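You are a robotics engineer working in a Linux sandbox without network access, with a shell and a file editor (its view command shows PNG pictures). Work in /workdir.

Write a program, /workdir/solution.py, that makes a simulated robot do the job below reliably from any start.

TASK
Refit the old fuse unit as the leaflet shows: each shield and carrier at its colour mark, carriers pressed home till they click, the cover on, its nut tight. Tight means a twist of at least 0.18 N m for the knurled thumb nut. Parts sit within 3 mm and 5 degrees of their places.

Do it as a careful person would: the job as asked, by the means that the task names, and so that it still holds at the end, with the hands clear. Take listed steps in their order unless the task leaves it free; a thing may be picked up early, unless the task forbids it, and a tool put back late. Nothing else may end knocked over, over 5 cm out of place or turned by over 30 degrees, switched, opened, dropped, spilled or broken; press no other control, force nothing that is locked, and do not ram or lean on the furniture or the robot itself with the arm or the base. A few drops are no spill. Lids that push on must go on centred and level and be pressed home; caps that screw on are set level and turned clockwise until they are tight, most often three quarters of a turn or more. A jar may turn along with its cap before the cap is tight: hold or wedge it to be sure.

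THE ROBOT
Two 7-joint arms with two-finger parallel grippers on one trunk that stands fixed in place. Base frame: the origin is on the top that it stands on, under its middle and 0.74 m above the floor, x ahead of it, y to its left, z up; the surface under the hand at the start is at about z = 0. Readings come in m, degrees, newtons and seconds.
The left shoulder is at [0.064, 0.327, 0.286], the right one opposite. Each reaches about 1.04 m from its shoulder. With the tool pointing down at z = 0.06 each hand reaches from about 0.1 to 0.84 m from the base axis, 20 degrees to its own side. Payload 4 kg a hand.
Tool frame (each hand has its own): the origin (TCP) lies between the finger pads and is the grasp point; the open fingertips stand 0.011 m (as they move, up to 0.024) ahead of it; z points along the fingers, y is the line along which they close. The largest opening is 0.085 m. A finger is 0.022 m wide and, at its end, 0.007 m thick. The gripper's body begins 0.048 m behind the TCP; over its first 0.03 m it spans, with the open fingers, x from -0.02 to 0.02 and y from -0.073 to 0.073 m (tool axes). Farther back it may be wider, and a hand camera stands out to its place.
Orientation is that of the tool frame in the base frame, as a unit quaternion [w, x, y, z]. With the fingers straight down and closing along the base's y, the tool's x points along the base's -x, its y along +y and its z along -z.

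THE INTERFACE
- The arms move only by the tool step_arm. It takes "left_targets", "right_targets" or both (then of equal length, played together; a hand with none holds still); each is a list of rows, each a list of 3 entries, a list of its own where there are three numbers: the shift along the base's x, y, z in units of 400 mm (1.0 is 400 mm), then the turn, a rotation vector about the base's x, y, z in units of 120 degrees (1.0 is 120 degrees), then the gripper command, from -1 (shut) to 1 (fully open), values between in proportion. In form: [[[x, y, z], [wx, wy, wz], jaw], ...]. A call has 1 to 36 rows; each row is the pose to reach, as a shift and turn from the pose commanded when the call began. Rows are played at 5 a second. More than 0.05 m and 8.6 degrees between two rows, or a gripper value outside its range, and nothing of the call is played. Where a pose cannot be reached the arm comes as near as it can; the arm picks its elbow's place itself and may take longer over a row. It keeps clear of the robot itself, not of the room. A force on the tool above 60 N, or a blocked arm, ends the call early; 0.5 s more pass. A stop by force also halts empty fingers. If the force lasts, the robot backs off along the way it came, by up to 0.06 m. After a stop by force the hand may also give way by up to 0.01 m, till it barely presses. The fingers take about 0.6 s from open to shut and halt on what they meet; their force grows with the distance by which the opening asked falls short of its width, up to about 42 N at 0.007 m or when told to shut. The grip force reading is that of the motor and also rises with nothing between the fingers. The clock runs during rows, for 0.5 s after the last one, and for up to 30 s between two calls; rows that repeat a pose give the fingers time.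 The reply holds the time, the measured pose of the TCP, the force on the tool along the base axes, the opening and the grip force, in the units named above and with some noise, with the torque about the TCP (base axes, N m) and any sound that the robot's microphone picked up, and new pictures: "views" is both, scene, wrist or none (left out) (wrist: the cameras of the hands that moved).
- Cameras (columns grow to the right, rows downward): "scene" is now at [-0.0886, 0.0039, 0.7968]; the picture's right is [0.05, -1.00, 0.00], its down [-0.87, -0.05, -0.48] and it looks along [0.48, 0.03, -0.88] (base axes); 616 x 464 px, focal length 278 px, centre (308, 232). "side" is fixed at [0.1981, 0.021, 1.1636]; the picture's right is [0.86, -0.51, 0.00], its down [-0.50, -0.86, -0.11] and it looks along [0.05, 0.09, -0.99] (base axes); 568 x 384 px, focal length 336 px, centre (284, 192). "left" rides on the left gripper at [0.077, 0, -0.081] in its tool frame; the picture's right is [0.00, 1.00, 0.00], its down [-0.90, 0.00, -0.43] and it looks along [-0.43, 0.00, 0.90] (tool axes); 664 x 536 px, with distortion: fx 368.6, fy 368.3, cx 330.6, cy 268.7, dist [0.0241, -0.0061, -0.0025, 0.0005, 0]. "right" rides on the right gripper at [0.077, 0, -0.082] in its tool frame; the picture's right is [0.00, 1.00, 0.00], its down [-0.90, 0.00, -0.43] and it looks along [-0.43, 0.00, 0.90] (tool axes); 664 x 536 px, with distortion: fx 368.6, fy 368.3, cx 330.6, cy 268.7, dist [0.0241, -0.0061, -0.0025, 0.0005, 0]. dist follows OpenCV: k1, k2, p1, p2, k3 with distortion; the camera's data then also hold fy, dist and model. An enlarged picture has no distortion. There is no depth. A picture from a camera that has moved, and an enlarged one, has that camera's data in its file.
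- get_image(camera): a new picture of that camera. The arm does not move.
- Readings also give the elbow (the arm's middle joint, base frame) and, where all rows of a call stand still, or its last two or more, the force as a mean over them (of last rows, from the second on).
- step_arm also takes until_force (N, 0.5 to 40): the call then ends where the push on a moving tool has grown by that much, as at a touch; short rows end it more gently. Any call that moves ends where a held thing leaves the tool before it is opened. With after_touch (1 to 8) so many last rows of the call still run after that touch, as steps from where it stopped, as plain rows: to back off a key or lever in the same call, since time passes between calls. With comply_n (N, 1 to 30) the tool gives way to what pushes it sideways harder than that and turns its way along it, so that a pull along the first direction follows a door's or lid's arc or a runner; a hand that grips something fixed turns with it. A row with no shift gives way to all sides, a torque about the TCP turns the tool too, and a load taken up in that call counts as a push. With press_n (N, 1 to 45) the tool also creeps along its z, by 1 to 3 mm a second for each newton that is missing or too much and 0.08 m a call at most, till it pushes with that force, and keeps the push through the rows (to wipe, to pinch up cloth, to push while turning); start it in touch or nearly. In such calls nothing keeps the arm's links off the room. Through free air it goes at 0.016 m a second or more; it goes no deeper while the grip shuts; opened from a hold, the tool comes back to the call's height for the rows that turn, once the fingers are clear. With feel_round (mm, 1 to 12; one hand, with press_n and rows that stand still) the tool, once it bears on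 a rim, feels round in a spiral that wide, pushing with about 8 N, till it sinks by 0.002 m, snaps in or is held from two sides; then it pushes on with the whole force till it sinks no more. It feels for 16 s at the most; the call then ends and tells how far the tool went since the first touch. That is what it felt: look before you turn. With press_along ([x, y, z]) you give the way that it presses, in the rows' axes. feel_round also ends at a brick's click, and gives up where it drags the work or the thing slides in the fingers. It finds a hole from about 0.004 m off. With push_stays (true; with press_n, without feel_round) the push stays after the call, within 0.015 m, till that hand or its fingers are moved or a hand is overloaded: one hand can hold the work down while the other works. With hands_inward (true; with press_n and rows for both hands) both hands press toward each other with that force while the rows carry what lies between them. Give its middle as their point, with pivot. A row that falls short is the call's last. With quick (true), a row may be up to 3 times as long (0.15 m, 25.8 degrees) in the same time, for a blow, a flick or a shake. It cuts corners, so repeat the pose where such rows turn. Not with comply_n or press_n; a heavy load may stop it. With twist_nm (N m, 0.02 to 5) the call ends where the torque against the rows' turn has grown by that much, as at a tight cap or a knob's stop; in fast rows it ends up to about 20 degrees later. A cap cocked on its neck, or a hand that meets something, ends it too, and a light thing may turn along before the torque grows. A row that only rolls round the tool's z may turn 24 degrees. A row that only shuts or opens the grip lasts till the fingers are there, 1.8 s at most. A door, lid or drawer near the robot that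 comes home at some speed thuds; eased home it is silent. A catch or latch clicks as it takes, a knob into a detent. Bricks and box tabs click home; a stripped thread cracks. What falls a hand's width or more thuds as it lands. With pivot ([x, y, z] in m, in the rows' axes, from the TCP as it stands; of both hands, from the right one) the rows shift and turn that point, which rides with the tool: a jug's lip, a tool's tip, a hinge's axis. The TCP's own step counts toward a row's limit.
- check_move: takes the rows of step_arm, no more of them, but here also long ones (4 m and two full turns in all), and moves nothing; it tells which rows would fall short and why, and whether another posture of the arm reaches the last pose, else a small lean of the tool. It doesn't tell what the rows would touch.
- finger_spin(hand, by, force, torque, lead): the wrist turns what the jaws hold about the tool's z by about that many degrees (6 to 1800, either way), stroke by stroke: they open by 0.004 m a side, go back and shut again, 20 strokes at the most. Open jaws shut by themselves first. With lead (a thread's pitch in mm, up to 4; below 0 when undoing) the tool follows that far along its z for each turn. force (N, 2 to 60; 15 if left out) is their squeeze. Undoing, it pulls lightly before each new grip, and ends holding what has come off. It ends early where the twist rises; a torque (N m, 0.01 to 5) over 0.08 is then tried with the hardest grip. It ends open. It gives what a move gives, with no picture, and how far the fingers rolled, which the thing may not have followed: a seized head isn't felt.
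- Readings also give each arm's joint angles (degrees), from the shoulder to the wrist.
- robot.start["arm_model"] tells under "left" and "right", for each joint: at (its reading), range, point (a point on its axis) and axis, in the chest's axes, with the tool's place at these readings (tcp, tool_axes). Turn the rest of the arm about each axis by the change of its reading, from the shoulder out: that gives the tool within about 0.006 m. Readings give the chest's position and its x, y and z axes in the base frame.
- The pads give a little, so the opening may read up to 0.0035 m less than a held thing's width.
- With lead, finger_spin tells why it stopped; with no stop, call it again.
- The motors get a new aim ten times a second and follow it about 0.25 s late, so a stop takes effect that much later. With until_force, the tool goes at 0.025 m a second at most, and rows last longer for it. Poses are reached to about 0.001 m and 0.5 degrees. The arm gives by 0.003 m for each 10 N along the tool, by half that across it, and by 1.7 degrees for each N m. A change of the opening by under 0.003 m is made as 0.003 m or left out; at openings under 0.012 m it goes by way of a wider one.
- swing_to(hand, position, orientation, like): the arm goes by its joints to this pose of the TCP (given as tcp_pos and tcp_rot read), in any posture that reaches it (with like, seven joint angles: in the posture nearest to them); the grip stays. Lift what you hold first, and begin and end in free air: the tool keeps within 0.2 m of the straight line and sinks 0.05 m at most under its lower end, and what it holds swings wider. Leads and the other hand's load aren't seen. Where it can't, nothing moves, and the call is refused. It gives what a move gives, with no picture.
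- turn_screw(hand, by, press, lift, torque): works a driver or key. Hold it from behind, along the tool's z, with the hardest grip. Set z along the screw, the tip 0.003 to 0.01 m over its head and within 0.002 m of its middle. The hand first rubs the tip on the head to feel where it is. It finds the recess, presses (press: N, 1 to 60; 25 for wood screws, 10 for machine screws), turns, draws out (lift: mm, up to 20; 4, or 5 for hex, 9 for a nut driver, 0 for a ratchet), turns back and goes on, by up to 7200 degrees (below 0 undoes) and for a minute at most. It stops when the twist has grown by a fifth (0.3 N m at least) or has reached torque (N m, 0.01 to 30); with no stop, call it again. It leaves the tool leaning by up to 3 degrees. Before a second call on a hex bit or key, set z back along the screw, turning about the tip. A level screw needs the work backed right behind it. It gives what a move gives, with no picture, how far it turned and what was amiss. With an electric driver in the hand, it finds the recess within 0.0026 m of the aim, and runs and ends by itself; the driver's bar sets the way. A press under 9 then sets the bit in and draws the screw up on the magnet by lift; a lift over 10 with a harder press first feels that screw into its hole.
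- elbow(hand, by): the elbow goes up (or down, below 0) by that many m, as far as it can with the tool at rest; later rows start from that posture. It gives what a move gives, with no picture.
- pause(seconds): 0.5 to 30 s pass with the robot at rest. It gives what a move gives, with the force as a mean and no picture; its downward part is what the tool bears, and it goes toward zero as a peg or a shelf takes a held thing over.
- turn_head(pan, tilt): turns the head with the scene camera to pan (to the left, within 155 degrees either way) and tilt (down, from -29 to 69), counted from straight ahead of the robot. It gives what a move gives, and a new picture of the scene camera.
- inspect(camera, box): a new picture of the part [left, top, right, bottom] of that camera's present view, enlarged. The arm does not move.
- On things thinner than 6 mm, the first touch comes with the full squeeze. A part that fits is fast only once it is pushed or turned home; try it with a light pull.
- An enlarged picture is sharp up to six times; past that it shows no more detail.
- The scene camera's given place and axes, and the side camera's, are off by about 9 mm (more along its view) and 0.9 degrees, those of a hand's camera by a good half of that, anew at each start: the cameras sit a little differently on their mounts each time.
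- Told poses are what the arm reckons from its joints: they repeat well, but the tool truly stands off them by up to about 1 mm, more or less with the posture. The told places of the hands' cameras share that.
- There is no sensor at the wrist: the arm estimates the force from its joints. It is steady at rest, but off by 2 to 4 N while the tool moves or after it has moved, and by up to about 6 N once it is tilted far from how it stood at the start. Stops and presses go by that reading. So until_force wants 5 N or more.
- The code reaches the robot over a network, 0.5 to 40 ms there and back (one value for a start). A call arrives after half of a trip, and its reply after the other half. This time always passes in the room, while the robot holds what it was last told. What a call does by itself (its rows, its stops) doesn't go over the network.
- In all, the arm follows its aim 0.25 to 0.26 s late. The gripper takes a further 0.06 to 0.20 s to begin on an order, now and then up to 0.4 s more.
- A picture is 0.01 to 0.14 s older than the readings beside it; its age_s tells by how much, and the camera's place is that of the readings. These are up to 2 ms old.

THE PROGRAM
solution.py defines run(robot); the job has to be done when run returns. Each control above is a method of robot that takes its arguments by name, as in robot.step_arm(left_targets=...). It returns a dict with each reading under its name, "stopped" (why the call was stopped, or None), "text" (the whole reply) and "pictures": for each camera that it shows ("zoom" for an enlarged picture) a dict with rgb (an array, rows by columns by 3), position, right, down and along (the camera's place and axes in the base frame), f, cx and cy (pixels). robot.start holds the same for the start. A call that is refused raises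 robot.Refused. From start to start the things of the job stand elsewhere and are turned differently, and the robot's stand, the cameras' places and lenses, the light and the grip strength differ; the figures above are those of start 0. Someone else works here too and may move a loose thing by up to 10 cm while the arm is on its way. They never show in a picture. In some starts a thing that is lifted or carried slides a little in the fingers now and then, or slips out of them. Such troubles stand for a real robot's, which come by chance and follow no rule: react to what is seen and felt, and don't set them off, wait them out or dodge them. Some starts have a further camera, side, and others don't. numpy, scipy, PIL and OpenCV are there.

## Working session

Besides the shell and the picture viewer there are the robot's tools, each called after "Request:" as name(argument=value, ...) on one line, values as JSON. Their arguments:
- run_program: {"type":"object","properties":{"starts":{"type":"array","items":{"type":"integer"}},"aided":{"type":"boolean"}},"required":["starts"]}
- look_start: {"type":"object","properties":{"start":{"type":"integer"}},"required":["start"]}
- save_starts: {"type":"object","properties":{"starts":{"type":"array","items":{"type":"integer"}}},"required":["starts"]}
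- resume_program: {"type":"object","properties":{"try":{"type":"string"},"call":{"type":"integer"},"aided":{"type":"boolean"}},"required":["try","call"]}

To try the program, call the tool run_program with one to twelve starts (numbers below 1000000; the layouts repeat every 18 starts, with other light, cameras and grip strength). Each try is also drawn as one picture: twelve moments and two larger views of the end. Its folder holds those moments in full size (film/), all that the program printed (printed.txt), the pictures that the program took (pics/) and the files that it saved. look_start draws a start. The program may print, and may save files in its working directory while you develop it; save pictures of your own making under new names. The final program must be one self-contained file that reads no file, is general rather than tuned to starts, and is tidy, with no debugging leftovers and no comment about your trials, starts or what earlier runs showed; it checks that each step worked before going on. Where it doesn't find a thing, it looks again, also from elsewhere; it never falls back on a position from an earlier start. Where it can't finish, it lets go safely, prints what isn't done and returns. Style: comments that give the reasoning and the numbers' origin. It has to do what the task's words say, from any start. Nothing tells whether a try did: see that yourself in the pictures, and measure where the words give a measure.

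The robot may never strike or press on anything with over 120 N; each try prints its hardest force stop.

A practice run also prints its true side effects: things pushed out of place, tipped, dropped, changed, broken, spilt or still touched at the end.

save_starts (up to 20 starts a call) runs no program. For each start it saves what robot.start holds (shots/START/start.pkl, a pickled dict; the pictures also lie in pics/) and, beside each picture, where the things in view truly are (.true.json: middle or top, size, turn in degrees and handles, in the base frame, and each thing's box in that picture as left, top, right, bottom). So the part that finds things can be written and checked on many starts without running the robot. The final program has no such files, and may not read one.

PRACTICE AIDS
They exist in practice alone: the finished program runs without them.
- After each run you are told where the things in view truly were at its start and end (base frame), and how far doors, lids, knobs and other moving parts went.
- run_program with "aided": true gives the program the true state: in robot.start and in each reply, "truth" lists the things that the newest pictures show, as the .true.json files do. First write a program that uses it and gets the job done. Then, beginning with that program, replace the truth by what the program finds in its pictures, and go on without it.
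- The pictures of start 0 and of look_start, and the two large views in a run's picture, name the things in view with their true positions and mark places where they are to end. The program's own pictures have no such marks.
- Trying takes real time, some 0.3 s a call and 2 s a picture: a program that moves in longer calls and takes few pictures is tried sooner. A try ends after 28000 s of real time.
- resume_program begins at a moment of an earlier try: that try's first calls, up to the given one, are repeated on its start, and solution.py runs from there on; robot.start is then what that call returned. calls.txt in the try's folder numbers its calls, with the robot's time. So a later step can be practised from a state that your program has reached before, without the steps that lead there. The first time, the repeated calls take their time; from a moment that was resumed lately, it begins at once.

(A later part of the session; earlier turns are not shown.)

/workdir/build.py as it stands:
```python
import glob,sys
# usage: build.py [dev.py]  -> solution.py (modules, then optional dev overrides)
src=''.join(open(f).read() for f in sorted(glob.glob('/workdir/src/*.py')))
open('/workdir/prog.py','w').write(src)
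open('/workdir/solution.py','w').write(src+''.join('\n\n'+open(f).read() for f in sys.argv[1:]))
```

Request:
run_program(starts=[30,31,32,33,34,35,36,37,38,39,40,41])

```text
start 30: the program ran to its end; ended at 1245 s after 660 calls; force stops 0; side effects: none; picture: runs/028_start30/film.png
truly, at the start (base frame, m): fuse shield middle [0.132, -0.006, 0.006], turned 177.0 degrees; fuse shield middle [0.386, 0.129, 0.006], turned -30.0 degrees; fuse shield middle [0.125, 0.087, 0.006], turned -18.0 degrees; fuse shield middle [0.232, 0.102, 0.006], turned -84.0 degrees; fuse shield middle [0.092, 0.176, 0.006], turned 54.0 degrees; fuse shield middle [0.255, 0.216, 0.006], turned -41.0 degrees; fuse cover middle [0.523, 0.152, 0.029], turned -67.0 degrees; fuse carrier middle [0.346, -0.458, 0.026], turned -90.0 degrees; fuse carrier middle [0.189, -0.36, 0.011], turned -54.0 degrees; fuse carrier middle [0.466, -0.52, 0.011], turned 97.0 degrees; fuse carrier middle [0.264, -0.458, 0.026], turned -90.0 degrees; fuse carrier middle [0.264, -0.511, 0.026], turned -90.0 degrees; fuse carrier middle [0.414, -0.336, 0.011], turned 172.0 degrees; knurled thumb nut middle [0.221, -0.582, 0.008], turned -29.0 degrees; carrier holder middle [0.305, -0.458, 0.011], turned -90.0 degrees; fuse unit leaflet middle [0.577, -0.229, 0.133], turned -82.0 degrees
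truly, at the end (base frame, m): fuse shield middle [0.295, -0.017, 0.044], turned 90.0 degrees; fuse shield middle [0.295, -0.06, 0.044], turned -90.0 degrees; fuse shield middle [0.295, -0.101, 0.044], turned -90.0 degrees; fuse shield middle [0.295, -0.149, 0.044], turned -90.0 degrees; fuse shield middle [0.295, -0.191, 0.044], turned -90.0 degrees; fuse shield middle [0.295, -0.233, 0.044], turned -90.0 degrees; fuse cover middle [0.295, -0.125, 0.071], turned -90.0 degrees; fuse carrier middle [0.295, -0.016, 0.054], turned -90.0 degrees; fuse carrier middle [0.295, -0.06, 0.054], turned 90.0 degrees; fuse carrier middle [0.295, -0.1, 0.054], turned 90.0 degrees; fuse carrier middle [0.295, -0.148, 0.054], turned -90.0 degrees; fuse carrier middle [0.295, -0.192, 0.054], turned -90.0 degrees; fuse carrier middle [0.295, -0.232, 0.054], turned 90.0 degrees; knurled thumb nut middle [0.295, -0.125, 0.093], turned 49.0 degrees
t1245 c658 The fuse unit is refitted.
real 1272 cpu 62 sim 1244.8

start 31: the program ran to its end; ended at 1340 s after 679 calls; force stops 0; side effects: none; picture: runs/028_start31/film.png
truly, at the start (base frame, m): fuse shield middle [0.163, -0.034, 0.006], turned 18.0 degrees; fuse shield middle [0.352, 0.363, 0.006], turned 171.0 degrees; fuse shield middle [0.068, 0.1, 0.006], turned 137.0 degrees; fuse shield middle [0.209, 0.114, 0.006], turned -165.0 degrees; fuse shield middle [0.289, 0.315, 0.006], turned -15.0 degrees; fuse shield middle [0.278, 0.222, 0.006], turned 172.0 degrees; fuse cover middle [0.425, 0.154, 0.029], turned -75.0 degrees; fuse carrier middle [0.346, -0.458, 0.026], turned -90.0 degrees; fuse carrier middle [0.164, -0.34, 0.011], turned 84.0 degrees; fuse carrier middle [0.346, -0.511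, 0.026], turned -90.0 degrees; fuse carrier middle [0.119, -0.436, 0.011], turned -169.0 degrees; fuse carrier middle [0.129, -0.51, 0.011], turned -93.0 degrees; fuse carrier middle [0.346, -0.405, 0.026], turned -90.0 degrees; knurled thumb nut middle [0.245, -0.62, 0.008], turned -59.0 degrees; fuse unit leaflet middle [0.501, -0.27, 0.133], turned -94.0 degrees; carrier holder middle [0.305, -0.458, 0.011], turned -90.0 degrees
truly, at the end (base frame, m): fuse shield middle [0.295, -0.017, 0.044], turned -90.0 degrees; fuse shield middle [0.295, -0.058, 0.044], turned 90.0 degrees; fuse shield middle [0.295, -0.101, 0.044], turned 90.0 degrees; fuse shield middle [0.295, -0.149, 0.044], turned 90.0 degrees; fuse shield middle [0.295, -0.191, 0.044], turned -90.0 degrees; fuse shield middle [0.295, -0.233, 0.044], turned 90.0 degrees; fuse cover middle [0.296, -0.125, 0.071], turned -90.0 degrees; fuse carrier middle [0.295, -0.016, 0.054], turned -90.0 degrees; fuse carrier middle [0.295, -0.058, 0.054], turned 90.0 degrees; fuse carrier middle [0.295, -0.1, 0.054], turned -90.0 degrees; fuse carrier middle [0.295, -0.148, 0.054], turned -90.0 degrees; fuse carrier middle [0.295, -0.191, 0.054], turned -90.0 degrees; fuse carrier middle [0.295, -0.233, 0.054], turned -89.0 degrees; knurled thumb nut middle [0.295, -0.125, 0.093], turned 21.0 degrees
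t1340 c678 The fuse unit is refitted.
real 1429 cpu 79 sim 1340.2

start 32: the program ran to its end; ended at 1338 s after 735 calls; force stops 0; side effects: none; picture: runs/028_start32/film.png
truly, at the start (base frame, m): fuse shield middle [0.158, 0.332, 0.006], turned 44.0 degrees; fuse shield middle [0.365, 0.576, 0.006], turned 132.0 degrees; fuse shield middle [0.198, 0.452, 0.006], turned 34.0 degrees; fuse shield middle [0.301, 0.388, 0.006], turned -23.0 degrees; fuse shield middle [0.263, 0.566, 0.006], turned -91.0 degrees; fuse shield middle [0.371, 0.493, 0.006], turned -87.0 degrees; fuse cover middle [0.507, 0.493, 0.029], turned 103.0 degrees; fuse carrier middle [0.389, -0.135, 0.026], turned -76.0 degrees; fuse carrier middle [0.154, 0.003, 0.011], turned -120.0 degrees; fuse carrier middle [0.402, -0.187, 0.026], turned -76.0 degrees; fuse carrier middle [0.054, -0.115, 0.011], turned -71.0 degrees; fuse carrier middle [0.086, -0.221, 0.011], turned 46.0 degrees; fuse carrier middle [0.376, -0.084, 0.026], turned -76.0 degrees; knurled thumb nut middle [0.251, -0.322, 0.008], turned -27.0 degrees; fuse unit leaflet middle [0.599, 0.06, 0.133], turned -79.0 degrees; carrier holder middle [0.35, -0.146, 0.011], turned -76.0 degrees
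truly, at the end (base frame, m): fuse shield middle [0.295, 0.283, 0.044], turned 90.0 degrees; fuse shield middle [0.295, 0.241, 0.044], turned 90.0 degrees; fuse shield middle [0.295, 0.199, 0.044], turned 90.0 degrees; fuse shield middle [0.295, 0.151, 0.044], turned -90.0 degrees; fuse shield middle [0.295, 0.109, 0.044], turned 90.0 degrees; fuse shield middle [0.295, 0.067, 0.044], turned -90.0 degrees; fuse cover middle [0.295, 0.174, 0.071], turned 90.0 degrees; fuse carrier middle [0.295, 0.284, 0.054], turned -90.0 degrees; fuse carrier middle [0.295, 0.242, 0.054], turned -90.0 degrees; fuse carrier middle [0.295, 0.198, 0.054], turned -90.0 degrees; fuse carrier middle [0.295, 0.151, 0.054], turned -90.0 degrees; fuse carrier middle [0.295, 0.109, 0.054], turned -90.0 degrees; fuse carrier middle [0.295, 0.068, 0.054], turned -90.0 degrees; knurled thumb nut middle [0.295, 0.175, 0.093], turned 19.0 degrees
t1338 c733 The fuse unit is refitted.
real 1403 cpu 76 sim 1337.8

start 33: the program ran to its end; ended at 1152 s after 618 calls; force stops 0; side effects: none; picture: runs/028_start33/film.png
truly, at the start (base frame, m): fuse shield middle [0.147, -0.155, 0.006], turned 136.0 degrees; fuse shield middle [0.327, 0.154, 0.006], turned 164.0 degrees; fuse shield middle [0.158, -0.048, 0.006], turned -103.0 degrees; fuse shield middle [0.259, 0.031, 0.006], turned -175.0 degrees; fuse shield middle [0.23, 0.105, 0.006], turned -103.0 degrees; fuse shield middle [0.315, 0.062, 0.006], turned -90.0 degrees; fuse cover middle [0.496, 0.086, 0.029], turned 144.0 degrees; fuse carrier middle [0.346, -0.558, 0.026], turned -90.0 degrees; fuse carrier middle [0.234, -0.502, 0.026], turned 81.0 degrees; fuse carrier middle [0.453, -0.639, 0.011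], turned 36.0 degrees; fuse carrier middle [0.124, -0.57, 0.011], turned -143.0 degrees; fuse carrier middle [0.317, -0.659, 0.011], turned -93.0 degrees; fuse carrier middle [0.346, -0.505, 0.026], turned -90.0 degrees; knurled thumb nut middle [0.373, -0.759, 0.008], turned -39.0 degrees; carrier holder middle [0.305, -0.558, 0.011], turned -90.0 degrees; fuse unit leaflet middle [0.536, -0.338, 0.133], turned -78.0 degrees
truly, at the end (base frame, m): fuse shield middle [0.295, -0.116, 0.044], turned 90.0 degrees; fuse shield middle [0.295, -0.159, 0.044], turned 89.0 degrees; fuse shield middle [0.295, -0.201, 0.044], turned -90.0 degrees; fuse shield middle [0.295, -0.249, 0.044], turned 90.0 degrees; fuse shield middle [0.295, -0.291, 0.044], turned -90.0 degrees; fuse shield middle [0.295, -0.333, 0.044], turned -90.0 degrees; fuse cover middle [0.296, -0.226, 0.071], turned -90.0 degrees; fuse carrier middle [0.295, -0.116, 0.054], turned -90.0 degrees; fuse carrier middle [0.295, -0.159, 0.054], turned 89.0 degrees; fuse carrier middle [0.295, -0.2, 0.054], turned -90.0 degrees; fuse carrier middle [0.295, -0.248, 0.054], turned -90.0 degrees; fuse carrier middle [0.295, -0.291, 0.054], turned -90.0 degrees; fuse carrier middle [0.295, -0.333, 0.054], turned -90.0 degrees; knurled thumb nut middle [0.295, -0.225, 0.093], turned 34.0 degrees; carrier holder middle [0.305, -0.558, 0.011], turned -90.0 degrees
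t677 c431 Trying again: the grey carrier stands 2.1 mm over its seat
t1152 c616 The fuse unit is refitted.
real 1214 cpu 59 sim 1152.2

start 34: the program ran to its end; ended at 1684 s after 884 calls; force stops 0; side effects: none; picture: runs/028_start34/film.png
truly, at the start (base frame, m): fuse shield middle [0.118, 0.169, 0.006], turned -130.0 degrees; fuse shield middle [0.253, 0.44, 0.006], turned 112.0 degrees; fuse shield middle [0.047, 0.249, 0.006], turned -77.0 degrees; fuse shield middle [0.374, 0.173, 0.006], turned -160.0 degrees; fuse shield middle [0.152, 0.359, 0.006], turned 19.0 degrees; fuse shield middle [0.226, 0.214, 0.006], turned -107.0 degrees; fuse cover middle [0.489, 0.267, 0.029], turned -74.0 degrees; fuse carrier middle [0.418, -0.315, 0.011], turned -177.0 degrees; fuse carrier middle [0.15, -0.246, 0.011], turned -17.0 degrees; fuse carrier middle [0.421, -0.395, 0.011], turned -86.0 degrees; fuse carrier middle [0.264, -0.358, 0.026], turned -90.0 degrees; fuse carrier middle [0.264, -0.411, 0.026], turned -90.0 degrees; fuse carrier middle [0.409, -0.131, 0.011], turned -155.0 degrees; knurled thumb nut middle [0.277, -0.513, 0.008], turned 107.0 degrees; fuse unit leaflet middle [0.565, -0.112, 0.133], turned -90.0 degrees; carrier holder middle [0.305, -0.358, 0.011], turned -90.0 degrees
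truly, at the end (base frame, m): fuse shield middle [0.295, 0.084, 0.044], turned -90.0 degrees; fuse shield middle [0.295, 0.04, 0.044], turned 90.0 degrees; fuse shield middle [0.295, -0.001, 0.044], turned -90.0 degrees; fuse shield middle [0.295, -0.05, 0.044], turned 90.0 degrees; fuse shield middle [0.295, -0.091, 0.044], turned -90.0 degrees; fuse shield middle [0.295, -0.134, 0.044], turned -90.0 degrees; fuse cover middle [0.295, -0.026, 0.071], turned -90.0 degrees; fuse carrier middle [0.295, 0.084, 0.054], turned 90.0 degrees; fuse carrier middle [0.295, 0.04, 0.054], turned 90.0 degrees; fuse carrier middle [0.295, 0.0, 0.054], turned -90.0 degrees; fuse carrier middle [0.295, -0.05, 0.054], turned -90.0 degrees; fuse carrier middle [0.295, -0.09, 0.054], turned -90.0 degrees; fuse carrier middle [0.295, -0.134, 0.054], turned -90.0 degrees; knurled thumb nut middle [0.295, -0.025, 0.093], turned 166.0 degrees
t470 c262 Trying again: the fingers did not close on the red shield
t1684 c883 The fuse unit is refitted.
real 1705 cpu 104 sim 1683.7

start 35: the program ran to its end; ended at 1407 s after 741 calls; force stops 0; side effects: none; picture: runs/028_start35/film.png
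truly, at the start (base frame, m): fuse shield middle [0.124, 0.194, 0.006], turned 118.0 degrees; fuse shield middle [0.23, 0.509, 0.006], turned -156.0 degrees; fuse shield middle [0.157, 0.261, 0.006], turned -68.0 degrees; fuse shield middle [0.306, 0.302, 0.006], turned 97.0 degrees; fuse shield middle [0.305, 0.437, 0.006], turned -173.0 degrees; fuse shield middle [0.379, 0.398, 0.006], turned -119.0 degrees; fuse cover middle [0.545, 0.284, 0.029], turned -60.0 degrees; fuse carrier middle [0.417, -0.239, 0.011], turned 110.0 degrees; fuse carrier middle [0.207, -0.186, 0.026], turned -104.0 degrees; fuse carrier middle [0.439, -0.366, 0.011], turned 139.0 degrees; fuse carrier middle [0.194, -0.238, 0.026], turned -104.0 degrees; fuse carrier middle [0.285, -0.4, 0.011], turned -99.0 degrees; fuse carrier middle [0.364, -0.158, 0.022], turned -14.0 degrees; knurled thumb nut middle [0.335, -0.473, 0.008], turned -126.0 degrees; fuse unit leaflet middle [0.575, -0.078, 0.133], turned -90.0 degrees; carrier holder middle [0.234, -0.248, 0.011], turned -104.0 degrees
truly, at the end (base frame, m): fuse shield middle [0.295, 0.184, 0.044], turned 90.0 degrees; fuse shield middle [0.295, 0.141, 0.044], turned 90.0 degrees; fuse shield middle [0.295, 0.1, 0.044], turned -90.0 degrees; fuse shield middle [0.295, 0.05, 0.044], turned 90.0 degrees; fuse shield middle [0.295, 0.008, 0.044], turned 90.0 degrees; fuse shield middle [0.295, -0.033, 0.044], turned 90.0 degrees; fuse cover middle [0.295, 0.075, 0.071], turned 90.0 degrees; fuse carrier middle [0.295, 0.184, 0.054], turned -90.0 degrees; fuse carrier middle [0.295, 0.14, 0.054], turned -91.0 degrees; fuse carrier middle [0.295, 0.1, 0.054], turned -90.0 degrees; fuse carrier middle [0.295, 0.05, 0.054], turned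 -90.0 degrees; fuse carrier middle [0.295, 0.008, 0.054], turned -90.0 degrees; fuse carrier middle [0.295, -0.032, 0.054], turned -90.0 degrees; knurled thumb nut middle [0.295, 0.075, 0.093], turned -73.0 degrees
t409 c253 Trying again: the yellow carrier left the fingers
t435 c266 Trying again: the fingers did not close on the white carrier
t1041 c625 Trying again: the cover left the fingers
t1407 c739 The fuse unit is refitted.
real 1462 cpu 97 sim 1407.3

start 36: the program ran to its end; ended at 1458 s after 787 calls; force stops 0; side effects: none; picture: runs/028_start36/film.png
truly, at the start (base frame, m): fuse shield middle [0.135, 0.265, 0.006], turned -104.0 degrees; fuse shield middle [0.326, 0.444, 0.006], turned -92.0 degrees; fuse shield middle [0.222, 0.324, 0.006], turned -173.0 degrees; fuse shield middle [0.371, 0.304, 0.006], turned -113.0 degrees; fuse shield middle [0.186, 0.497, 0.006], turned -147.0 degrees; fuse shield middle [0.288, 0.314, 0.006], turned -85.0 degrees; fuse cover middle [0.507, 0.412, 0.029], turned -12.0 degrees; fuse carrier middle [0.421, -0.266, 0.026], turned -87.0 degrees; fuse carrier middle [0.1, -0.052, 0.011], turned 116.0 degrees; fuse carrier middle [0.423, -0.318, 0.026], turned -87.0 degrees; fuse carrier middle [0.339, -0.27, 0.026], turned -87.0 degrees; fuse carrier middle [0.135, -0.195, 0.011], turned -26.0 degrees; fuse carrier middle [0.418, -0.213, 0.026], turned -87.0 degrees; knurled thumb nut middle [0.196, -0.419, 0.008], turned -61.0 degrees; fuse unit leaflet middle [0.564, 0.054, 0.133], turned -98.0 degrees; carrier holder middle [0.38, -0.268, 0.011], turned -87.0 degrees
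truly, at the end (base frame, m): fuse shield middle [0.295, 0.183, 0.044], turned -90.0 degrees; fuse shield middle [0.295, 0.14, 0.044], turned -90.0 degrees; fuse shield middle [0.295, 0.099, 0.044], turned 90.0 degrees; fuse shield middle [0.295, 0.05, 0.044], turned -90.0 degrees; fuse shield middle [0.295, 0.008, 0.044], turned 90.0 degrees; fuse shield middle [0.295, -0.034, 0.044], turned -90.0 degrees; fuse cover middle [0.295, 0.074, 0.071], turned -90.0 degrees; fuse carrier middle [0.295, 0.183, 0.054], turned -90.0 degrees; fuse carrier middle [0.295, 0.14, 0.054], turned 90.0 degrees; fuse carrier middle [0.295, 0.1, 0.054], turned 90.0 degrees; fuse carrier middle [0.295, 0.05, 0.054], turned -90.0 degrees; fuse carrier middle [0.295, 0.008, 0.054], turned 90.0 degrees; fuse carrier middle [0.295, -0.034, 0.054], turned -90.0 degrees; knurled thumb nut middle [0.295, 0.075, 0.093], turned 61.0 degrees
t300 c171 Trying again: the blue shield left the fingers
t875 c545 Trying again: the blue carrier left the fingers
t1140 c702 Trying again: the nut left the fingers
t1458 c785 The fuse unit is refitted.
real 1548 cpu 104 sim 1458.2

start 37: the program ran to its end; ended at 1495 s after 794 calls; force stops 0; side effects: none; picture: runs/028_start37/film.png
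truly, at the start (base frame, m): fuse shield middle [0.159, 0.304, 0.006], turned -121.0 degrees; fuse shield middle [0.385, 0.628, 0.006], turned 108.0 degrees; fuse shield middle [0.174, 0.402, 0.006], turned -119.0 degrees; fuse shield middle [0.355, 0.397, 0.006], turned -80.0 degrees; fuse shield middle [0.257, 0.502, 0.006], turned -78.0 degrees; fuse cover middle [0.539, 0.386, 0.029], turned 164.0 degrees; fuse carrier middle [0.346, -0.158, 0.026], turned -90.0 degrees; fuse carrier middle [0.147, 0.035, 0.011], turned 88.0 degrees; fuse carrier middle [0.346, -0.211, 0.026], turned -90.0 degrees; fuse carrier middle [0.139, -0.15, 0.011], turned -115.0 degrees; fuse carrier middle [0.294, -0.3, 0.011], turned -121.0 degrees; fuse carrier middle [0.412, -0.118, 0.011], turned 90.0 degrees; knurled thumb nut middle [0.045, -0.198, 0.008], turned -46.0 degrees; fuse unit leaflet middle [0.564, 0.016, 0.133], turned -94.0 degrees; carrier holder middle [0.305, -0.158, 0.011], turned -90.0 degrees
truly, at the end (base frame, m): fuse shield middle [0.295, 0.283, 0.044], turned -90.0 degrees; fuse shield middle [0.295, 0.241, 0.044], turned 90.0 degrees; fuse shield middle [0.295, 0.2, 0.044], turned -90.0 degrees; fuse shield middle [0.295, 0.151, 0.044], turned -90.0 degrees; fuse shield middle [0.295, 0.067, 0.044], turned -90.0 degrees; fuse cover middle [0.295, 0.174, 0.071], turned 90.0 degrees; fuse carrier middle [0.295, 0.284, 0.054], turned -90.0 degrees; fuse carrier middle [0.295, 0.242, 0.054], turned -90.0 degrees; fuse carrier middle [0.295, 0.2, 0.054], turned -90.0 degrees; fuse carrier middle [0.295, 0.152, 0.054], turned 90.0 degrees; fuse carrier middle [0.295, 0.11, 0.054], turned -90.0 degrees; fuse carrier middle [0.295, 0.068, 0.054], turned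 90.0 degrees; knurled thumb nut middle [0.295, 0.175, 0.093], turned 16.0 degrees
t303 c186 Trying again: the blue shield left the fingers
t1162 c708 Trying again: the nut left the fingers
t1495 c793 The fuse unit is refitted.
real 1587 cpu 123 sim 1494.8

start 38: the program ran to its end; ended at 1434 s after 766 calls; force stops 0; side effects: none; picture: runs/028_start38/film.png
truly, at the start (base frame, m): fuse shield middle [0.146, 0.015, 0.006], turned -122.0 degrees; fuse shield middle [0.32, 0.269, 0.006], turned -119.0 degrees; fuse shield middle [0.198, 0.108, 0.006], turned -87.0 degrees; fuse shield middle [0.296, 0.105, 0.006], turned 81.0 degrees; fuse shield middle [0.239, 0.296, 0.006], turned -163.0 degrees; fuse shield middle [0.255, 0.202, 0.006], turned -58.0 degrees; fuse cover middle [0.461, 0.135, 0.029], turned -61.0 degrees; fuse carrier middle [0.346, -0.46, 0.026], turned -91.0 degrees; fuse carrier middle [0.144, -0.271, 0.011], turned 28.0 degrees; fuse carrier middle [0.239, -0.565, 0.011], turned 15.0 degrees; fuse carrier middle [0.056, -0.464, 0.011], turned -171.0 degrees; fuse carrier middle [0.264, -0.512, 0.026], turned -90.0 degrees; fuse carrier middle [0.334, -0.366, 0.024], turned 159.0 degrees; knurled thumb nut middle [0.314, -0.655, 0.008], turned -179.0 degrees; carrier holder middle [0.305, -0.46, 0.011], turned -91.0 degrees; fuse unit leaflet middle [0.579, -0.274, 0.133], turned -105.0 degrees
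truly, at the end (base frame, m): fuse shield middle [0.295, -0.017, 0.044], turned -90.0 degrees; fuse shield middle [0.295, -0.06, 0.044], turned -90.0 degrees; fuse shield middle [0.295, -0.101, 0.044], turned -90.0 degrees; fuse shield middle [0.295, -0.149, 0.044], turned 90.0 degrees; fuse shield middle [0.295, -0.191, 0.044], turned 90.0 degrees; fuse shield middle [0.295, -0.233, 0.044], turned -90.0 degrees; fuse cover middle [0.296, -0.125, 0.071], turned -90.0 degrees; fuse carrier middle [0.295, -0.016, 0.054], turned -90.0 degrees; fuse carrier middle [0.295, -0.06, 0.054], turned -90.0 degrees; fuse carrier middle [0.295, -0.1, 0.054], turned 90.0 degrees; fuse carrier middle [0.295, -0.148, 0.054], turned -90.0 degrees; fuse carrier middle [0.295, -0.19, 0.054], turned -90.0 degrees; fuse carrier middle [0.295, -0.233, 0.054], turned 90.0 degrees; knurled thumb nut middle [0.295, -0.125, 0.093], turned -118.0 degrees
t636 c403 Trying again: the grey carrier left the fingers
t659 c419 Trying again: the blue carrier left the fingers
t1434 c766 The fuse unit is refitted.
real 1538 cpu 112 sim 1434.1

start 39: the program ran to its end; ended at 1280 s after 691 calls; force stops 0; side effects: none; picture: runs/028_start39/film.png
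truly, at the start (base frame, m): fuse shield middle [0.079, 0.229, 0.006], turned 14.0 degrees; fuse shield middle [0.347, 0.418, 0.006], turned 166.0 degrees; fuse shield middle [0.229, 0.328, 0.006], turned 42.0 degrees; fuse shield middle [0.429, 0.153, 0.006], turned -79.0 degrees; fuse shield middle [0.163, 0.384, 0.006], turned 180.0 degrees; fuse shield middle [0.322, 0.348, 0.006], turned 74.0 degrees; fuse cover middle [0.485, 0.353, 0.029], turned -84.0 degrees; fuse carrier middle [0.417, -0.231, 0.026], turned -75.0 degrees; fuse carrier middle [0.213, -0.279, 0.011], turned 98.0 degrees; fuse carrier middle [0.431, -0.282, 0.026], turned -75.0 degrees; fuse carrier middle [0.338, -0.252, 0.026], turned -75.0 degrees; fuse carrier middle [0.176, -0.401, 0.011], turned -30.0 degrees; fuse carrier middle [0.403, -0.18, 0.026], turned -75.0 degrees; knurled thumb nut middle [0.302, -0.443, 0.008], turned -67.0 degrees; fuse unit leaflet middle [0.594, -0.103, 0.133], turned -91.0 degrees; carrier holder middle [0.378, -0.242, 0.011], turned -75.0 degrees
truly, at the end (base frame, m): fuse shield middle [0.295, 0.183, 0.044], turned 90.0 degrees; fuse shield middle [0.295, 0.141, 0.044], turned 90.0 degrees; fuse shield middle [0.295, 0.099, 0.044], turned 90.0 degrees; fuse shield middle [0.295, 0.05, 0.044], turned -90.0 degrees; fuse shield middle [0.295, 0.009, 0.044], turned 90.0 degrees; fuse shield middle [0.295, -0.034, 0.044], turned 90.0 degrees; fuse cover middle [0.295, 0.074, 0.071], turned -90.0 degrees; fuse carrier middle [0.295, 0.183, 0.054], turned -90.0 degrees; fuse carrier middle [0.295, 0.142, 0.054], turned -90.0 degrees; fuse carrier middle [0.295, 0.1, 0.054], turned -91.0 degrees; fuse carrier middle [0.295, 0.05, 0.054], turned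 -90.0 degrees; fuse carrier middle [0.295, 0.01, 0.054], turned -90.0 degrees; fuse carrier middle [0.295, -0.034, 0.054], turned -90.0 degrees; knurled thumb nut middle [0.295, 0.075, 0.093], turned 3.0 degrees
t1280 c690 The fuse unit is refitted.
real 1353 cpu 69 sim 1280.0

start 40: the program ran to its end; ended at 1315 s after 702 calls; force stops 0; side effects: none; picture: runs/028_start40/film.png
truly, at the start (base frame, m): fuse shield middle [0.205, 0.409, 0.006], turned -75.0 degrees; fuse shield middle [0.351, 0.532, 0.006], turned 43.0 degrees; fuse shield middle [0.138, 0.409, 0.006], turned 8.0 degrees; fuse shield middle [0.31, 0.41, 0.006], turned 61.0 degrees; fuse shield middle [0.255, 0.593, 0.006], turned 120.0 degrees; fuse shield middle [0.278, 0.476, 0.006], turned -66.0 degrees; fuse cover middle [0.555, 0.491, 0.029], turned -149.0 degrees; fuse carrier middle [0.372, -0.179, 0.026], turned -64.0 degrees; fuse carrier middle [0.155, -0.032, 0.011], turned 26.0 degrees; fuse carrier middle [0.396, -0.227, 0.026], turned -64.0 degrees; fuse carrier middle [0.134, -0.124, 0.011], turned 102.0 degrees; fuse carrier middle [0.322, -0.263, 0.026], turned -64.0 degrees; fuse carrier middle [0.398, -0.062, 0.022], turned -114.0 degrees; knurled thumb nut middle [0.088, -0.186, 0.008], turned -149.0 degrees; fuse unit leaflet middle [0.589, 0.128, 0.133], turned -82.0 degrees; carrier holder middle [0.335, -0.197, 0.011], turned -64.0 degrees
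truly, at the end (base frame, m): fuse shield middle [0.295, 0.283, 0.044], turned -90.0 degrees; fuse shield middle [0.295, 0.241, 0.044], turned -91.0 degrees; fuse shield middle [0.295, 0.198, 0.044], turned 90.0 degrees; fuse shield middle [0.295, 0.15, 0.044], turned 90.0 degrees; fuse shield middle [0.295, 0.109, 0.044], turned 90.0 degrees; fuse shield middle [0.295, 0.067, 0.044], turned -90.0 degrees; fuse cover middle [0.295, 0.175, 0.071], turned -90.0 degrees; fuse carrier middle [0.295, 0.283, 0.054], turned -90.0 degrees; fuse carrier middle [0.295, 0.241, 0.054], turned 89.0 degrees; fuse carrier middle [0.295, 0.198, 0.054], turned -90.0 degrees; fuse carrier middle [0.295, 0.15, 0.054], turned 90.0 degrees; fuse carrier middle [0.295, 0.109, 0.054], turned -90.0 degrees; fuse carrier middle [0.295, 0.066, 0.054], turned -90.0 degrees; knurled thumb nut middle [0.295, 0.175, 0.093], turned -64.0 degrees
t88 c35 Trying again: no way to take the grey shield
t1315 c702 The fuse unit is refitted.
real 1417 cpu 87 sim 1315.1

start 41: the program ran to its end; ended at 1186 s after 629 calls; force stops 0; side effects: none; picture: runs/028_start41/film.png
truly, at the start (base frame, m): fuse shield middle [0.132, -0.032, 0.006], turned -120.0 degrees; fuse shield middle [0.246, 0.093, 0.006], turned -171.0 degrees; fuse shield middle [0.205, 0.004, 0.006], turned 173.0 degrees; fuse shield middle [0.354, 0.002, 0.006], turned -24.0 degrees; fuse shield middle [0.079, 0.092, 0.006], turned -103.0 degrees; fuse shield middle [0.316, 0.106, 0.006], turned -98.0 degrees; fuse cover middle [0.442, 0.065, 0.029], turned -85.0 degrees; fuse carrier middle [0.475, -0.552, 0.011], turned 17.0 degrees; fuse carrier middle [0.083, -0.485, 0.011], turned 169.0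 degrees; fuse carrier middle [0.455, -0.658, 0.011], turned -14.0 degrees; fuse carrier middle [0.264, -0.558, 0.026], turned -90.0 degrees; fuse carrier middle [0.264, -0.611, 0.026], turned -90.0 degrees; fuse carrier middle [0.358, -0.457, 0.022], turned -76.0 degrees; knurled thumb nut middle [0.233, -0.761, 0.008], turned 51.0 degrees; carrier holder middle [0.305, -0.558, 0.011], turned -90.0 degrees; fuse unit leaflet middle [0.625, -0.223, 0.133], turned -91.0 degrees
truly, at the end (base frame, m): fuse shield middle [0.295, -0.117, 0.044], turned 90.0 degrees; fuse shield middle [0.295, -0.159, 0.044], turned 90.0 degrees; fuse shield middle [0.295, -0.201, 0.044], turned 90.0 degrees; fuse shield middle [0.295, -0.249, 0.044], turned -90.0 degrees; fuse shield middle [0.295, -0.291, 0.044], turned 90.0 degrees; fuse shield middle [0.295, -0.333, 0.044], turned -90.0 degrees; fuse cover middle [0.296, -0.224, 0.071], turned -90.0 degrees; fuse carrier middle [0.295, -0.116, 0.054], turned -89.0 degrees; fuse carrier middle [0.295, -0.158, 0.054], turned -90.0 degrees; fuse carrier middle [0.295, -0.2, 0.054], turned 90.0 degrees; fuse carrier middle [0.295, -0.249, 0.054], turned -90.0 degrees; fuse carrier middle [0.295, -0.291, 0.054], turned -90.0 degrees; fuse carrier middle [0.295, -0.333, 0.054], turned -90.0 degrees; knurled thumb nut middle [0.295, -0.225, 0.093], turned 107.0 degrees; carrier holder middle [0.305, -0.558, 0.011], turned -90.0 degrees
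t728 c462 Trying again: the blue carrier left the fingers
t1186 c629 The fuse unit is refitted.
real 1165 cpu 59 sim 1186.0
```

```bash
cd /workdir
python3 build.py; grep -n -A14 "advance grey shield" runs/028_start37/log.txt | cut -c1-200 | tail -32; echo; grep -n -B22 -A14 "Trying again" runs/028_start33/log.txt | cut -c1-250
```

```text
12:[s16 c35 t86] === advance grey shield
13-[s17 c36 t86] glance lf[475.2  28.9] 0.1s .hoF(307,-157,10|0.97) .coF(542,389,20|0.76)
14-   plan gy.shF(179,544,6|0.97) left FINAL lean 0 w52 o74 flaw0.0 0.1s
15-[s18 c39 t93] study 0.8s gy.shF(179,544,6|0.72) yw.shF(257,502,6|0.79)
16-   plan gy.shF(179,544,6|0.72) left FINAL lean 0 w52 o74 flaw0.0 0.1s
17-[s19 c46 t103]   taken grey shield shift [ 0.2 -0.1 -0.1] [-0.  -0.1  0. ] share 0.86 3 w 0.0521
18-[s20 c48 t105] glance lf[475.2  28.9] 0.1s .hoF(308,-158,10|0.97) .coF(542,389,20|0.75)
19-[s21 c50 t110]   load grey shield shift [-0.1  0.   0.1] [-0.   0.3  0. ] share 0.94 3 w 0.0521
20-   unit [ 0.3  0.2 -0.2] [ 0.   0.  -0.4]
21-   lower gap -0.1 off [-0.1 -0.5 -0.1] [0.3 0.1 0.1] F [-1.8 -2.6  9.2] t 120.5
22-   let go left [66.4  0.3  1.7]
23-[s22 c60 t124]   check [ 0.3  0.1 -0.3] [-0.   0.1 -0.7] 0.97
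24-   PRESS shield -0.8
25-[s23 c65 t133] === advance white shield
26-[s24 c66 t133] glance lf[475.2  28.9] 0.1s .hoF(308,-158,10|0.97) .coF(542,389,20|0.55)

177-[s97 c383 t606]   taken grey carrier shift [ 0.3  0.2 -0.5] [ 0.   3.2 -0.1] share 0.76 3 w 0.048
178-[s98 c385 t608] glance lf[ 436.9 -357.9] 0.1s .hoF(306,-557,10|0.17) .coF(500,86,20|0.84)
179-[s99 c390 t619]   load grey carrier shift [-0.2 -0.1 -0.2] [ 0.  -0.7 -0.1] share 0.84 3 w 0.048
180-   lower gap -0.2 off [ 0.4 -0.  -0.2] [-0.  -0.1  0.2] F [-0.2  0.6  7.8] t 629.1
181-   let go right [ 515.8 -112.4  -10.8]
182-[s100 c399 t632] === advance grey carrier
183-[s101 c400 t632] glance lf[ 436.9 -357.9] 0.1s .hoF(305,-558,10|0.71) .coF(500,86,20|0.85)
184-   plan gy.caF(180,-740,31|0.74) right FINAL lean 0 w48 o70 flaw0.0 0.1s
185-[s102 c404 t640] study 0.3s .hoF(306,-558,10|0.20) gy.caF(182,-742,31|0.77)
186-   plan gy.caF(182,-742,31|0.77) right FINAL lean 0 w48 o70 flaw0.0 0.1s
187-[s103 c411 t650]   taken grey carrier shift [ 0.5  0.2 -0.1] [-0.1  0.6  0. ] share 0.85 3 w 0.048
188-[s104 c413 t651] glance lf[ 436.9 -357.9] 0.1s .hoF(306,-558,10|0.44) .coF(499,86,20|0.83)
189-[s105 c415 t655]   load grey carrier shift [ 0.1  0.1 -0.2] [-0.1  0.8  0.1] share 0.86 3 w 0.048
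190-   unit [ 0.2  0.7 -0.1] [ 0.1 -0.1 -0.1]
191-   aim [66.1  0.6 -0. ] [ 0.1 -0.1 -0.1] share 0.93
192-   stopped: in row 6 (right hand): the force on the tool changed by as much as was asked step_arm c 421
193-   lower gap 6.4 off [-0.1 -0.2  6.4] [-0.4 -0.   0.1] F [-1.4  2.3 11.8] t 664.8
194-   let go right [65.9  0.4 27.4]
195-[s106 c425 t668]   check [1.4 0.  3.9] [0.2 0.3 0.4] 0.76
196-   heard snap step_arm c 430
197-   call {'press_n': 25} z 105.8-> [ 294.7 -291.3  101.1] [-1.9 -2.1 18.5] [  7.  14.  -2. 141.   2.  25.  78.] []
198-   PRESS carrier 0.7
199:Trying again: the grey carrier stands 2.1 mm over its seat
200-[s107 c431 t677] === advance blue carrier
201-[s108 c432 t677] glance lf[ 436.9 -357.9] 0.1s .hoF(305,-558,10|0.28) .coF(500,86,20|0.82)
202-   plan be.caS(445,-644,11|0.79) right stage [ 220. -740.   31.] lean 50 w48 o70 flaw0.0 0.9s
203-[s109 c436 t685] study 0.3s be.caS(446,-644,11|0.90)
204-   plan be.caS(446,-644,11|0.90) right stage [ 580. -660.   31.] lean 50 w48 o70 flaw0.0 1.1s
205-[s110 c443 t695]   taken blue carrier shift [0. 0. 0.] [0. 0. 0.] share 0.58 3 w 0.048
206-[s111 c445 t697] glance lf[ 436.9 -357.9] 0.1s .hoF(305,-557,10|0.64) .coF(499,86,20|0.85)
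207-[s112 c448 t709]   load blue carrier shift [-0.1  0.1 -0.7] [-0.  -0.1  0. ] share 0.7 3 w 0.048
208-   lower gap 0.3 off [ 0.2 -1.2  0.3] [ 0.  -0.  -0.1] F [-0.2 -0.8  7.4] t 719.1
209-   let go right [434.5 287.6 -10.3]
210-[s113 c457 t722] === advance blue carrier
211-[s114 c458 t722] glance lf[ 436.9 -357.9] 0.1s .hoF(306,-557,10|0.50) .coF(500,86,20|0.86)
212-   plan be.caF(581,-661,31|0.90) right FINAL lean 0 w48 o70 flaw0.0 0.8s
213-[s115 c462 t729] study 0.3s be.caF(581,-660,31|0.82)
```

View /workdir/runs/028_start37/film.png

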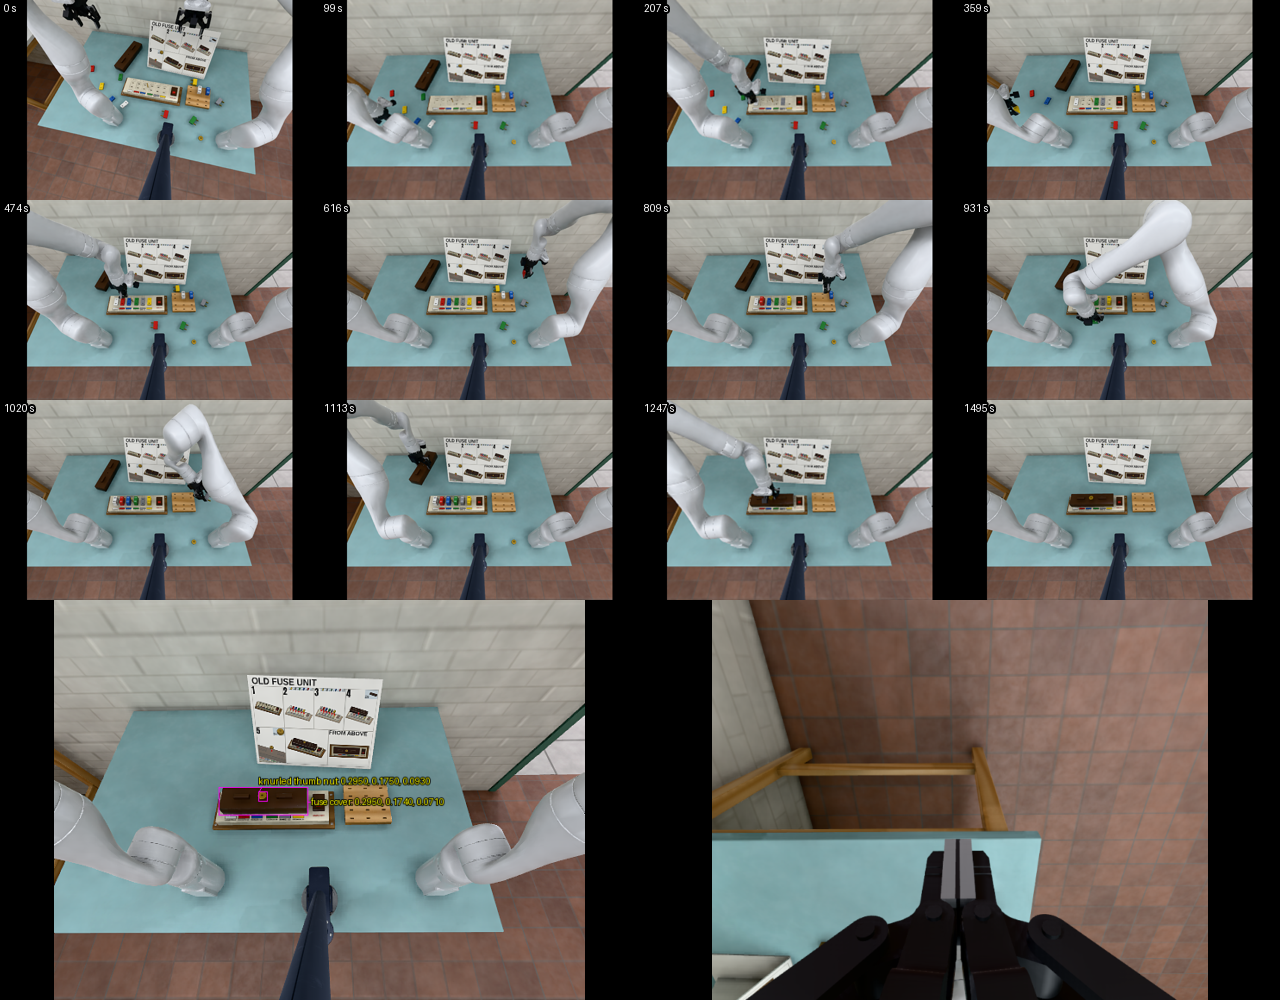

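```bash
cd /workdir; grep -n "PRESS" runs/028_start33/log.txt | awk '{printf "%s %s %s | ",$1,$3,$4}'; echo; grep -n -A12 "advance grey carrier" runs/028_start33/log.txt | cut -c1-220 | tail -14; echo; for s in 30 31 32 34 35 36 37 38 39 40 41; do grep "PRESS" runs/028_start$s/log.txt | awk '{printf "%s ",$3}'; echo " snaps $(grep -c 'heard snap' runs/028_start$s/log.txt)  other: $(grep 'heard' runs/028_start$s/log.txt | grep -v snap | awk '{print $2}' | tr '\n' ' ')"; done
```

```text
28: shield -1.5 | 41: shield -1.7 | 54: shield -1.5 | 67: shield -1.6 | 80: shield -1.5 | 93: shield -1.4 | 111: carrier -0.4 | 128: carrier -0.8 | 144: carrier -0.6 | 171: carrier -0.8 | 198: carrier 0.7 | 227: carrier -0.6 | 236: carrier -0.8 | 248: cover -0.7 | 283: nut -0.4 | 
--
228:[s120 c491 t772] === advance grey carrier
229-[s121 c492 t772] glance lf[ 436.9 -357.9] 0.1s .hoF(305,-558,10|0.11) .coF(500,86,20|0.81)
230-   plan gy.caF(295,-291,69|0.77) right FINAL lean 0 w48 o70 flaw0.0 0.2s
231-[s122 c495 t776]   check [1.  0.  2.3] [ 0.1 -0.1 -0. ] 0.81
232-   call {'press_n': 25} z 101.0-> [ 295.  -291.7   99.7] [-4.7 -1.6 25.1] [ 15.  14.   7. 141.  -4.  25. -95.] []
233-   call {'press_n': 35} z 99.7-> [ 294.9 -291.7   99.7] [-5.8 -1.4 34.3] [ 15.  14.   7. 141.  -4.  25. -95.] []
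234-   call {'press_n': 45} z 99.7-> [ 294.9 -291.7   99.6] [-7.3 -1.6 43.2] [ 15.  14.   7. 141.  -4.  25. -95.] []
235-   call {'press_n': 45} z 99.6-> [ 294.9 -291.7   99.6] [-7.8 -1.5 46. ] [ 15.  14.   7. 141.  -4.  25. -95.] []
236-   PRESS carrier -0.8
237-[s123 c504 t793] === advance  cover
238-[s124 c505 t793] glance lf[ 436.9 -357.9] 0.1s .hoF(305,-558,10|0.24) .coF(500,86,20|0.82)
239-   plan .coF(498,85,21|0.88) right FINAL lean 0 w74 o85 flaw0.0 1.8s
240-[s125 c509 t801] study 0.1s .coF(496,85,21|0.75)

-0.3 -0.3 -0.5 -0.2 -0.3 -0.3 -0.5 -0.6 -0.3 -0.4 -0.5 -0.4 -0.2 -0.2  snaps 6  other: 
-0.9 -0.7 -0.6 -0.6 -0.6 -0.2 -0.8 -0.7 -1.0 -0.8 -0.8 -0.7 -0.8 0.4  snaps 6  other: 
-0.4 -0.5 -0.4 -0.6 -0.5 -0.5 -0.8 -0.8 -0.8 -0.5 -0.7 -0.5 -0.6 -0.3  snaps 6  other: 
-0.7 -0.9 -0.7 -1.0 -0.7 -0.9 -1.0 -1.0 -1.1 -1.0 -0.6 -0.9 -0.7 -0.4  snaps 6  other: 
-0.6 -0.6 -0.9 -0.4 -0.8 -0.4 -1.0 -0.9 -0.7 -0.5 -0.7 -0.5 -0.5 -0.6  snaps 6  other: 
-0.4 -0.7 -0.5 -0.9 -1.0 -0.6 -0.5 -1.0 -0.9 -1.0 -0.9 -0.5 -0.7 -0.1  snaps 6  other: thud 
-0.8 -1.0 -0.8 -0.8 -0.9 -0.9 -0.7 -0.6 -0.6 -0.6 -0.7 -0.3 -1.0 -0.8  snaps 6  other: 
-0.6 -0.8 -0.7 -0.8 -0.7 -0.6 -0.8 -0.1 -0.7 -0.7 -0.8 -0.9 -0.7 -0.7  snaps 6  other: 
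-0.4 -0.4 -0.6 -0.2 -0.2 -0.4 -0.2 -0.4 0.3 -0.7 -0.7 -0.7 -0.2 -0.6  snaps 6  other: 
-0.6 -0.6 -0.6 -0.5 -0.4 -0.5 -0.7 -0.7 -0.8 -0.5 -0.6 -0.8 -0.6 -0.5  snaps 6  other: 
-0.5 -0.3 -0.7 -0.7 -0.6 -0.4 -0.7 -0.8 -0.7 -0.5 -0.5 -0.7 -0.7 -0.7  snaps 6  other: 
```

```bash
cd /workdir; grep -n "plan\|Trying\|NO PLAN\|peek" runs/028_start34/log.txt | cut -c1-150 | awk 'NR%1==0' | head -90; echo; grep -n -B4 -A3 "Trying" runs/028_start40/log.txt | cut -c1-200
```

```text
12:peek [ 140. -440.    0.]
14:peek [140. 450.   0.]
18:   plan gy.shF(152,359,6|0.85) left stage [340. 300.   6.] lean 40 w52 o74 flaw0.0 0.5s
20:   plan gy.shF(152,359,6|0.95) left stage [340. 300.   6.] lean 40 w52 o74 flaw0.0 0.4s
28:   plan gy.shF(340,300,7|0.95) left FINAL lean 0 w52 o74 flaw0.0 0.2s
30:   plan gy.shF(340,300,6|0.76) left FINAL lean 0 w52 o74 flaw0.0 0.2s
41:   plan gn.shF(374,173,6|0.92) left FINAL lean 0 w52 o74 flaw0.0 0.2s
43:   plan gn.shF(374,174,6|0.95) left FINAL lean 0 w52 o74 flaw0.0 0.2s
54:   plan yw.shF(227,214,6|0.98) right FINAL lean 0 w52 o74 flaw0.0 0.1s
56:   plan yw.shF(227,214,6|0.99) right FINAL lean 0 w52 o74 flaw0.0 0.1s
70:   plan we.shF(119,169,6|0.83) right FINAL lean 0 w52 o74 flaw0.0 0.1s
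72:   plan we.shF(119,169,6|0.85) right FINAL lean 0 w52 o74 flaw0.0 0.1s
86:   plan be.shF(49,250,6|0.79) right stage [220. 260.   6.] lean 30 w52 o74 flaw0.0 0.4s
88:   plan be.shF(47,249,6|1.00) right stage [220. 260.   6.] lean 40 w52 o74 flaw0.0 0.5s
96:   plan be.shF(220,260,5|1.00) right FINAL lean 0 w52 o74 flaw0.0 0.1s
98:   plan be.shF(221,261,6|0.97) right FINAL lean 0 w52 o74 flaw0.0 0.1s
112:   plan rd.shF(254,440,6|0.94) left stage [340. 260.   6.] lean 10 w52 o74 flaw0.0 1.0s
114:   plan rd.shF(253,441,6|0.97) left stage [340. 260.   6.] lean 10 w52 o74 flaw0.0 1.0s
115:Trying again: the fingers did not close on the red shield
118:   plan rd.shF(253,441,6|0.97) right stage [220. 260.   6.] lean 20 w52 o74 flaw0.0 0.9s
120:   plan rd.shF(236,536,6|0.87) left FINAL lean 0 w52 o74 flaw0.0 0.1s
122:   plan rd.shF(235,535,6|1.00) left FINAL lean 0 w52 o74 flaw0.0 0.1s
133:   plan yw.caS(418,-127,11|0.93) left stage [340. 260.  11.] lean 0 w48 o70 flaw0.0 0.5s
135:   plan yw.caS(418,-126,11|0.85) left stage [340. 260.  11.] lean 0 w48 o70 flaw0.0 0.4s
143:   plan yw.caS(340,260,12|0.85) left stage [340. 460.  31.] lean 50 w48 o70 flaw0.0 0.7s
145:   plan yw.caS(340,260,11|0.93) left stage [340. 460.  31.] lean 50 w48 o70 flaw0.0 0.7s
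153:   plan yw.caF(339,460,32|0.93) left FINAL lean 0 w48 o70 flaw0.0 0.1s
155:   plan yw.caF(340,460,31|0.90) left FINAL lean 0 w48 o70 flaw0.0 0.1s
171:   plan rd.caS(141,-243,11|0.98) left stage [ 140. -140.   11.] lean 30 w48 o70 flaw0.0 1.5s
173:   plan rd.caS(142,-244,11|0.91) left stage [ 140. -140.   11.] lean 30 w48 o70 flaw0.0 1.4s
181:   plan rd.caS(140,-140,11|0.91) left stage [340. 260.  31.] lean 50 w48 o70 flaw0.0 4.1s
183:   plan rd.caS(139,-140,11|0.94) left stage [340. 260.  31.] lean 50 w48 o70 flaw0.0 4.0s
191:   plan rd.caF(340,260,32|0.94) left FINAL lean 0 w48 o70 flaw0.0 0.1s
193:   plan rd.caF(340,261,31|0.92) left FINAL lean 0 w48 o70 flaw0.0 0.2s
208:   plan we.caS(426,-315,11|0.86) right stage [ 540. -540.   11.] lean 0 w48 o70 flaw0.0 1.0s
210:   plan we.caS(427,-314,11|0.84) right stage [ 540. -540.   11.] lean 0 w48 o70 flaw0.0 0.6s
218:   plan we.caS(540,-540,11|0.84) right stage [ 420. -580.   31.] lean 40 w48 o70 flaw0.0 0.8s
220:   plan we.caS(540,-540,11|0.81) right stage [ 380. -580.   31.] lean 40 w48 o70 flaw0.0 0.9s
228:   plan we.caF(381,-580,31|0.81) right FINAL lean 0 w48 o70 flaw0.0 0.4s
230:   plan we.caS(438,-577,11|0.92) right stage [ 540. -460.   31.] lean 50 w48 o70 flaw0.0 4.1s
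232:   plan we.caS(438,-577,11|0.77) right stage [ 540. -460.   31.] lean 50 w48 o70 flaw0.0 1.7s
240:   plan we.caF(539,-460,32|0.77) right FINAL lean 0 w48 o70 flaw0.0 1.3s
242:   plan we.caF(540,-460,31|0.89) right FINAL lean 0 w48 o70 flaw0.0 1.2s
258:   plan gn.caF(266,-358,34|0.71) left stage [ 140. -140.   31.] lean 10 w48 o70 flaw0.0 1.4s
260:   plan gn.caF(264,-357,35|0.70) left stage [ 140. -140.   31.] lean 10 w48 o70 flaw0.0 1.4s
268:   plan gn.caF(140,-140,31|0.70) left FINAL lean 0 w48 o70 flaw0.0 0.2s
270:   plan gn.caF(140,-140,31|0.80) left FINAL lean 0 w48 o70 flaw0.0 0.2s
284:   plan gy.caF(263,-411,35|0.90) right stage [ 420. -540.   31.] lean 10 w48 o70 flaw0.0 0.9s
286:   plan gy.caF(265,-411,35|0.74) right stage [ 420. -540.   31.] lean 10 w48 o70 flaw0.0 0.8s
294:   plan gy.caF(420,-541,31|0.74) right FINAL lean 0 w48 o70 flaw0.0 0.1s
296:   plan gy.caF(422,-540,31|0.66) right FINAL lean 0 w48 o70 flaw0.0 0.1s
312:   plan be.caS(421,-386,11|0.93) right stage [ 540. -460.   31.] lean 20 w48 o56 flaw0.0 1.4s
314:   plan be.caS(421,-385,11|0.85) right stage [ 540. -460.   31.] lean 20 w48 o56 flaw0.0 1.4s
322:   plan be.caF(540,-459,30|0.85) right FINAL lean 0 w48 o70 flaw0.0 0.9s
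324:   plan be.caF(541,-459,31|0.86) right FINAL lean 0 w48 o70 flaw0.0 0.9s
340:   plan .coF(492,266,20|0.86) left FINAL lean 0 w74 o85 flaw0.0 0.3s
342:   plan .coF(488,267,21|0.75) left FINAL lean 0 w74 o85 flaw0.0 0.4s
353:   plan .nuF(278,-512,10|0.98) right FINAL lean 0 w26 o48 flaw0.0 0.5s
355:   plan .nuF(277,-512,10|0.93) right FINAL lean 0 w26 o48 flaw0.0 0.5s

11-[s15 c34 t88] study 1.2s gn.shF(310,409,6|0.99) be.shF(139,409,6|0.86) we.shF(206,409,6|0.80) gy.shE(240,584,26|0.37) yw.shF(279,476,6|0.96)
12-[s16 c34 t88] === advance grey shield
13-[s17 c35 t88] glance lf[498.7 117.9] 0.1s .hoF(337,-197,11|0.85) .coF(558,492,20|0.87)
14-[s18 c35 t88] NO PLAN gy.shE(240,584,26|0.37) 18s
15:Trying again: no way to take the grey shield
16-[s19 c35 t88] === advance blue shield
17-[s20 c36 t88] glance lf[498.7 117.9] 0.1s .hoF(337,-197,11|0.84) .coF(558,492,20|0.86)
18-   plan be.shF(139,409,6|0.86) left stage [380. 660.   6.] lean 30 w52 o74 flaw0.0 0.5s
```

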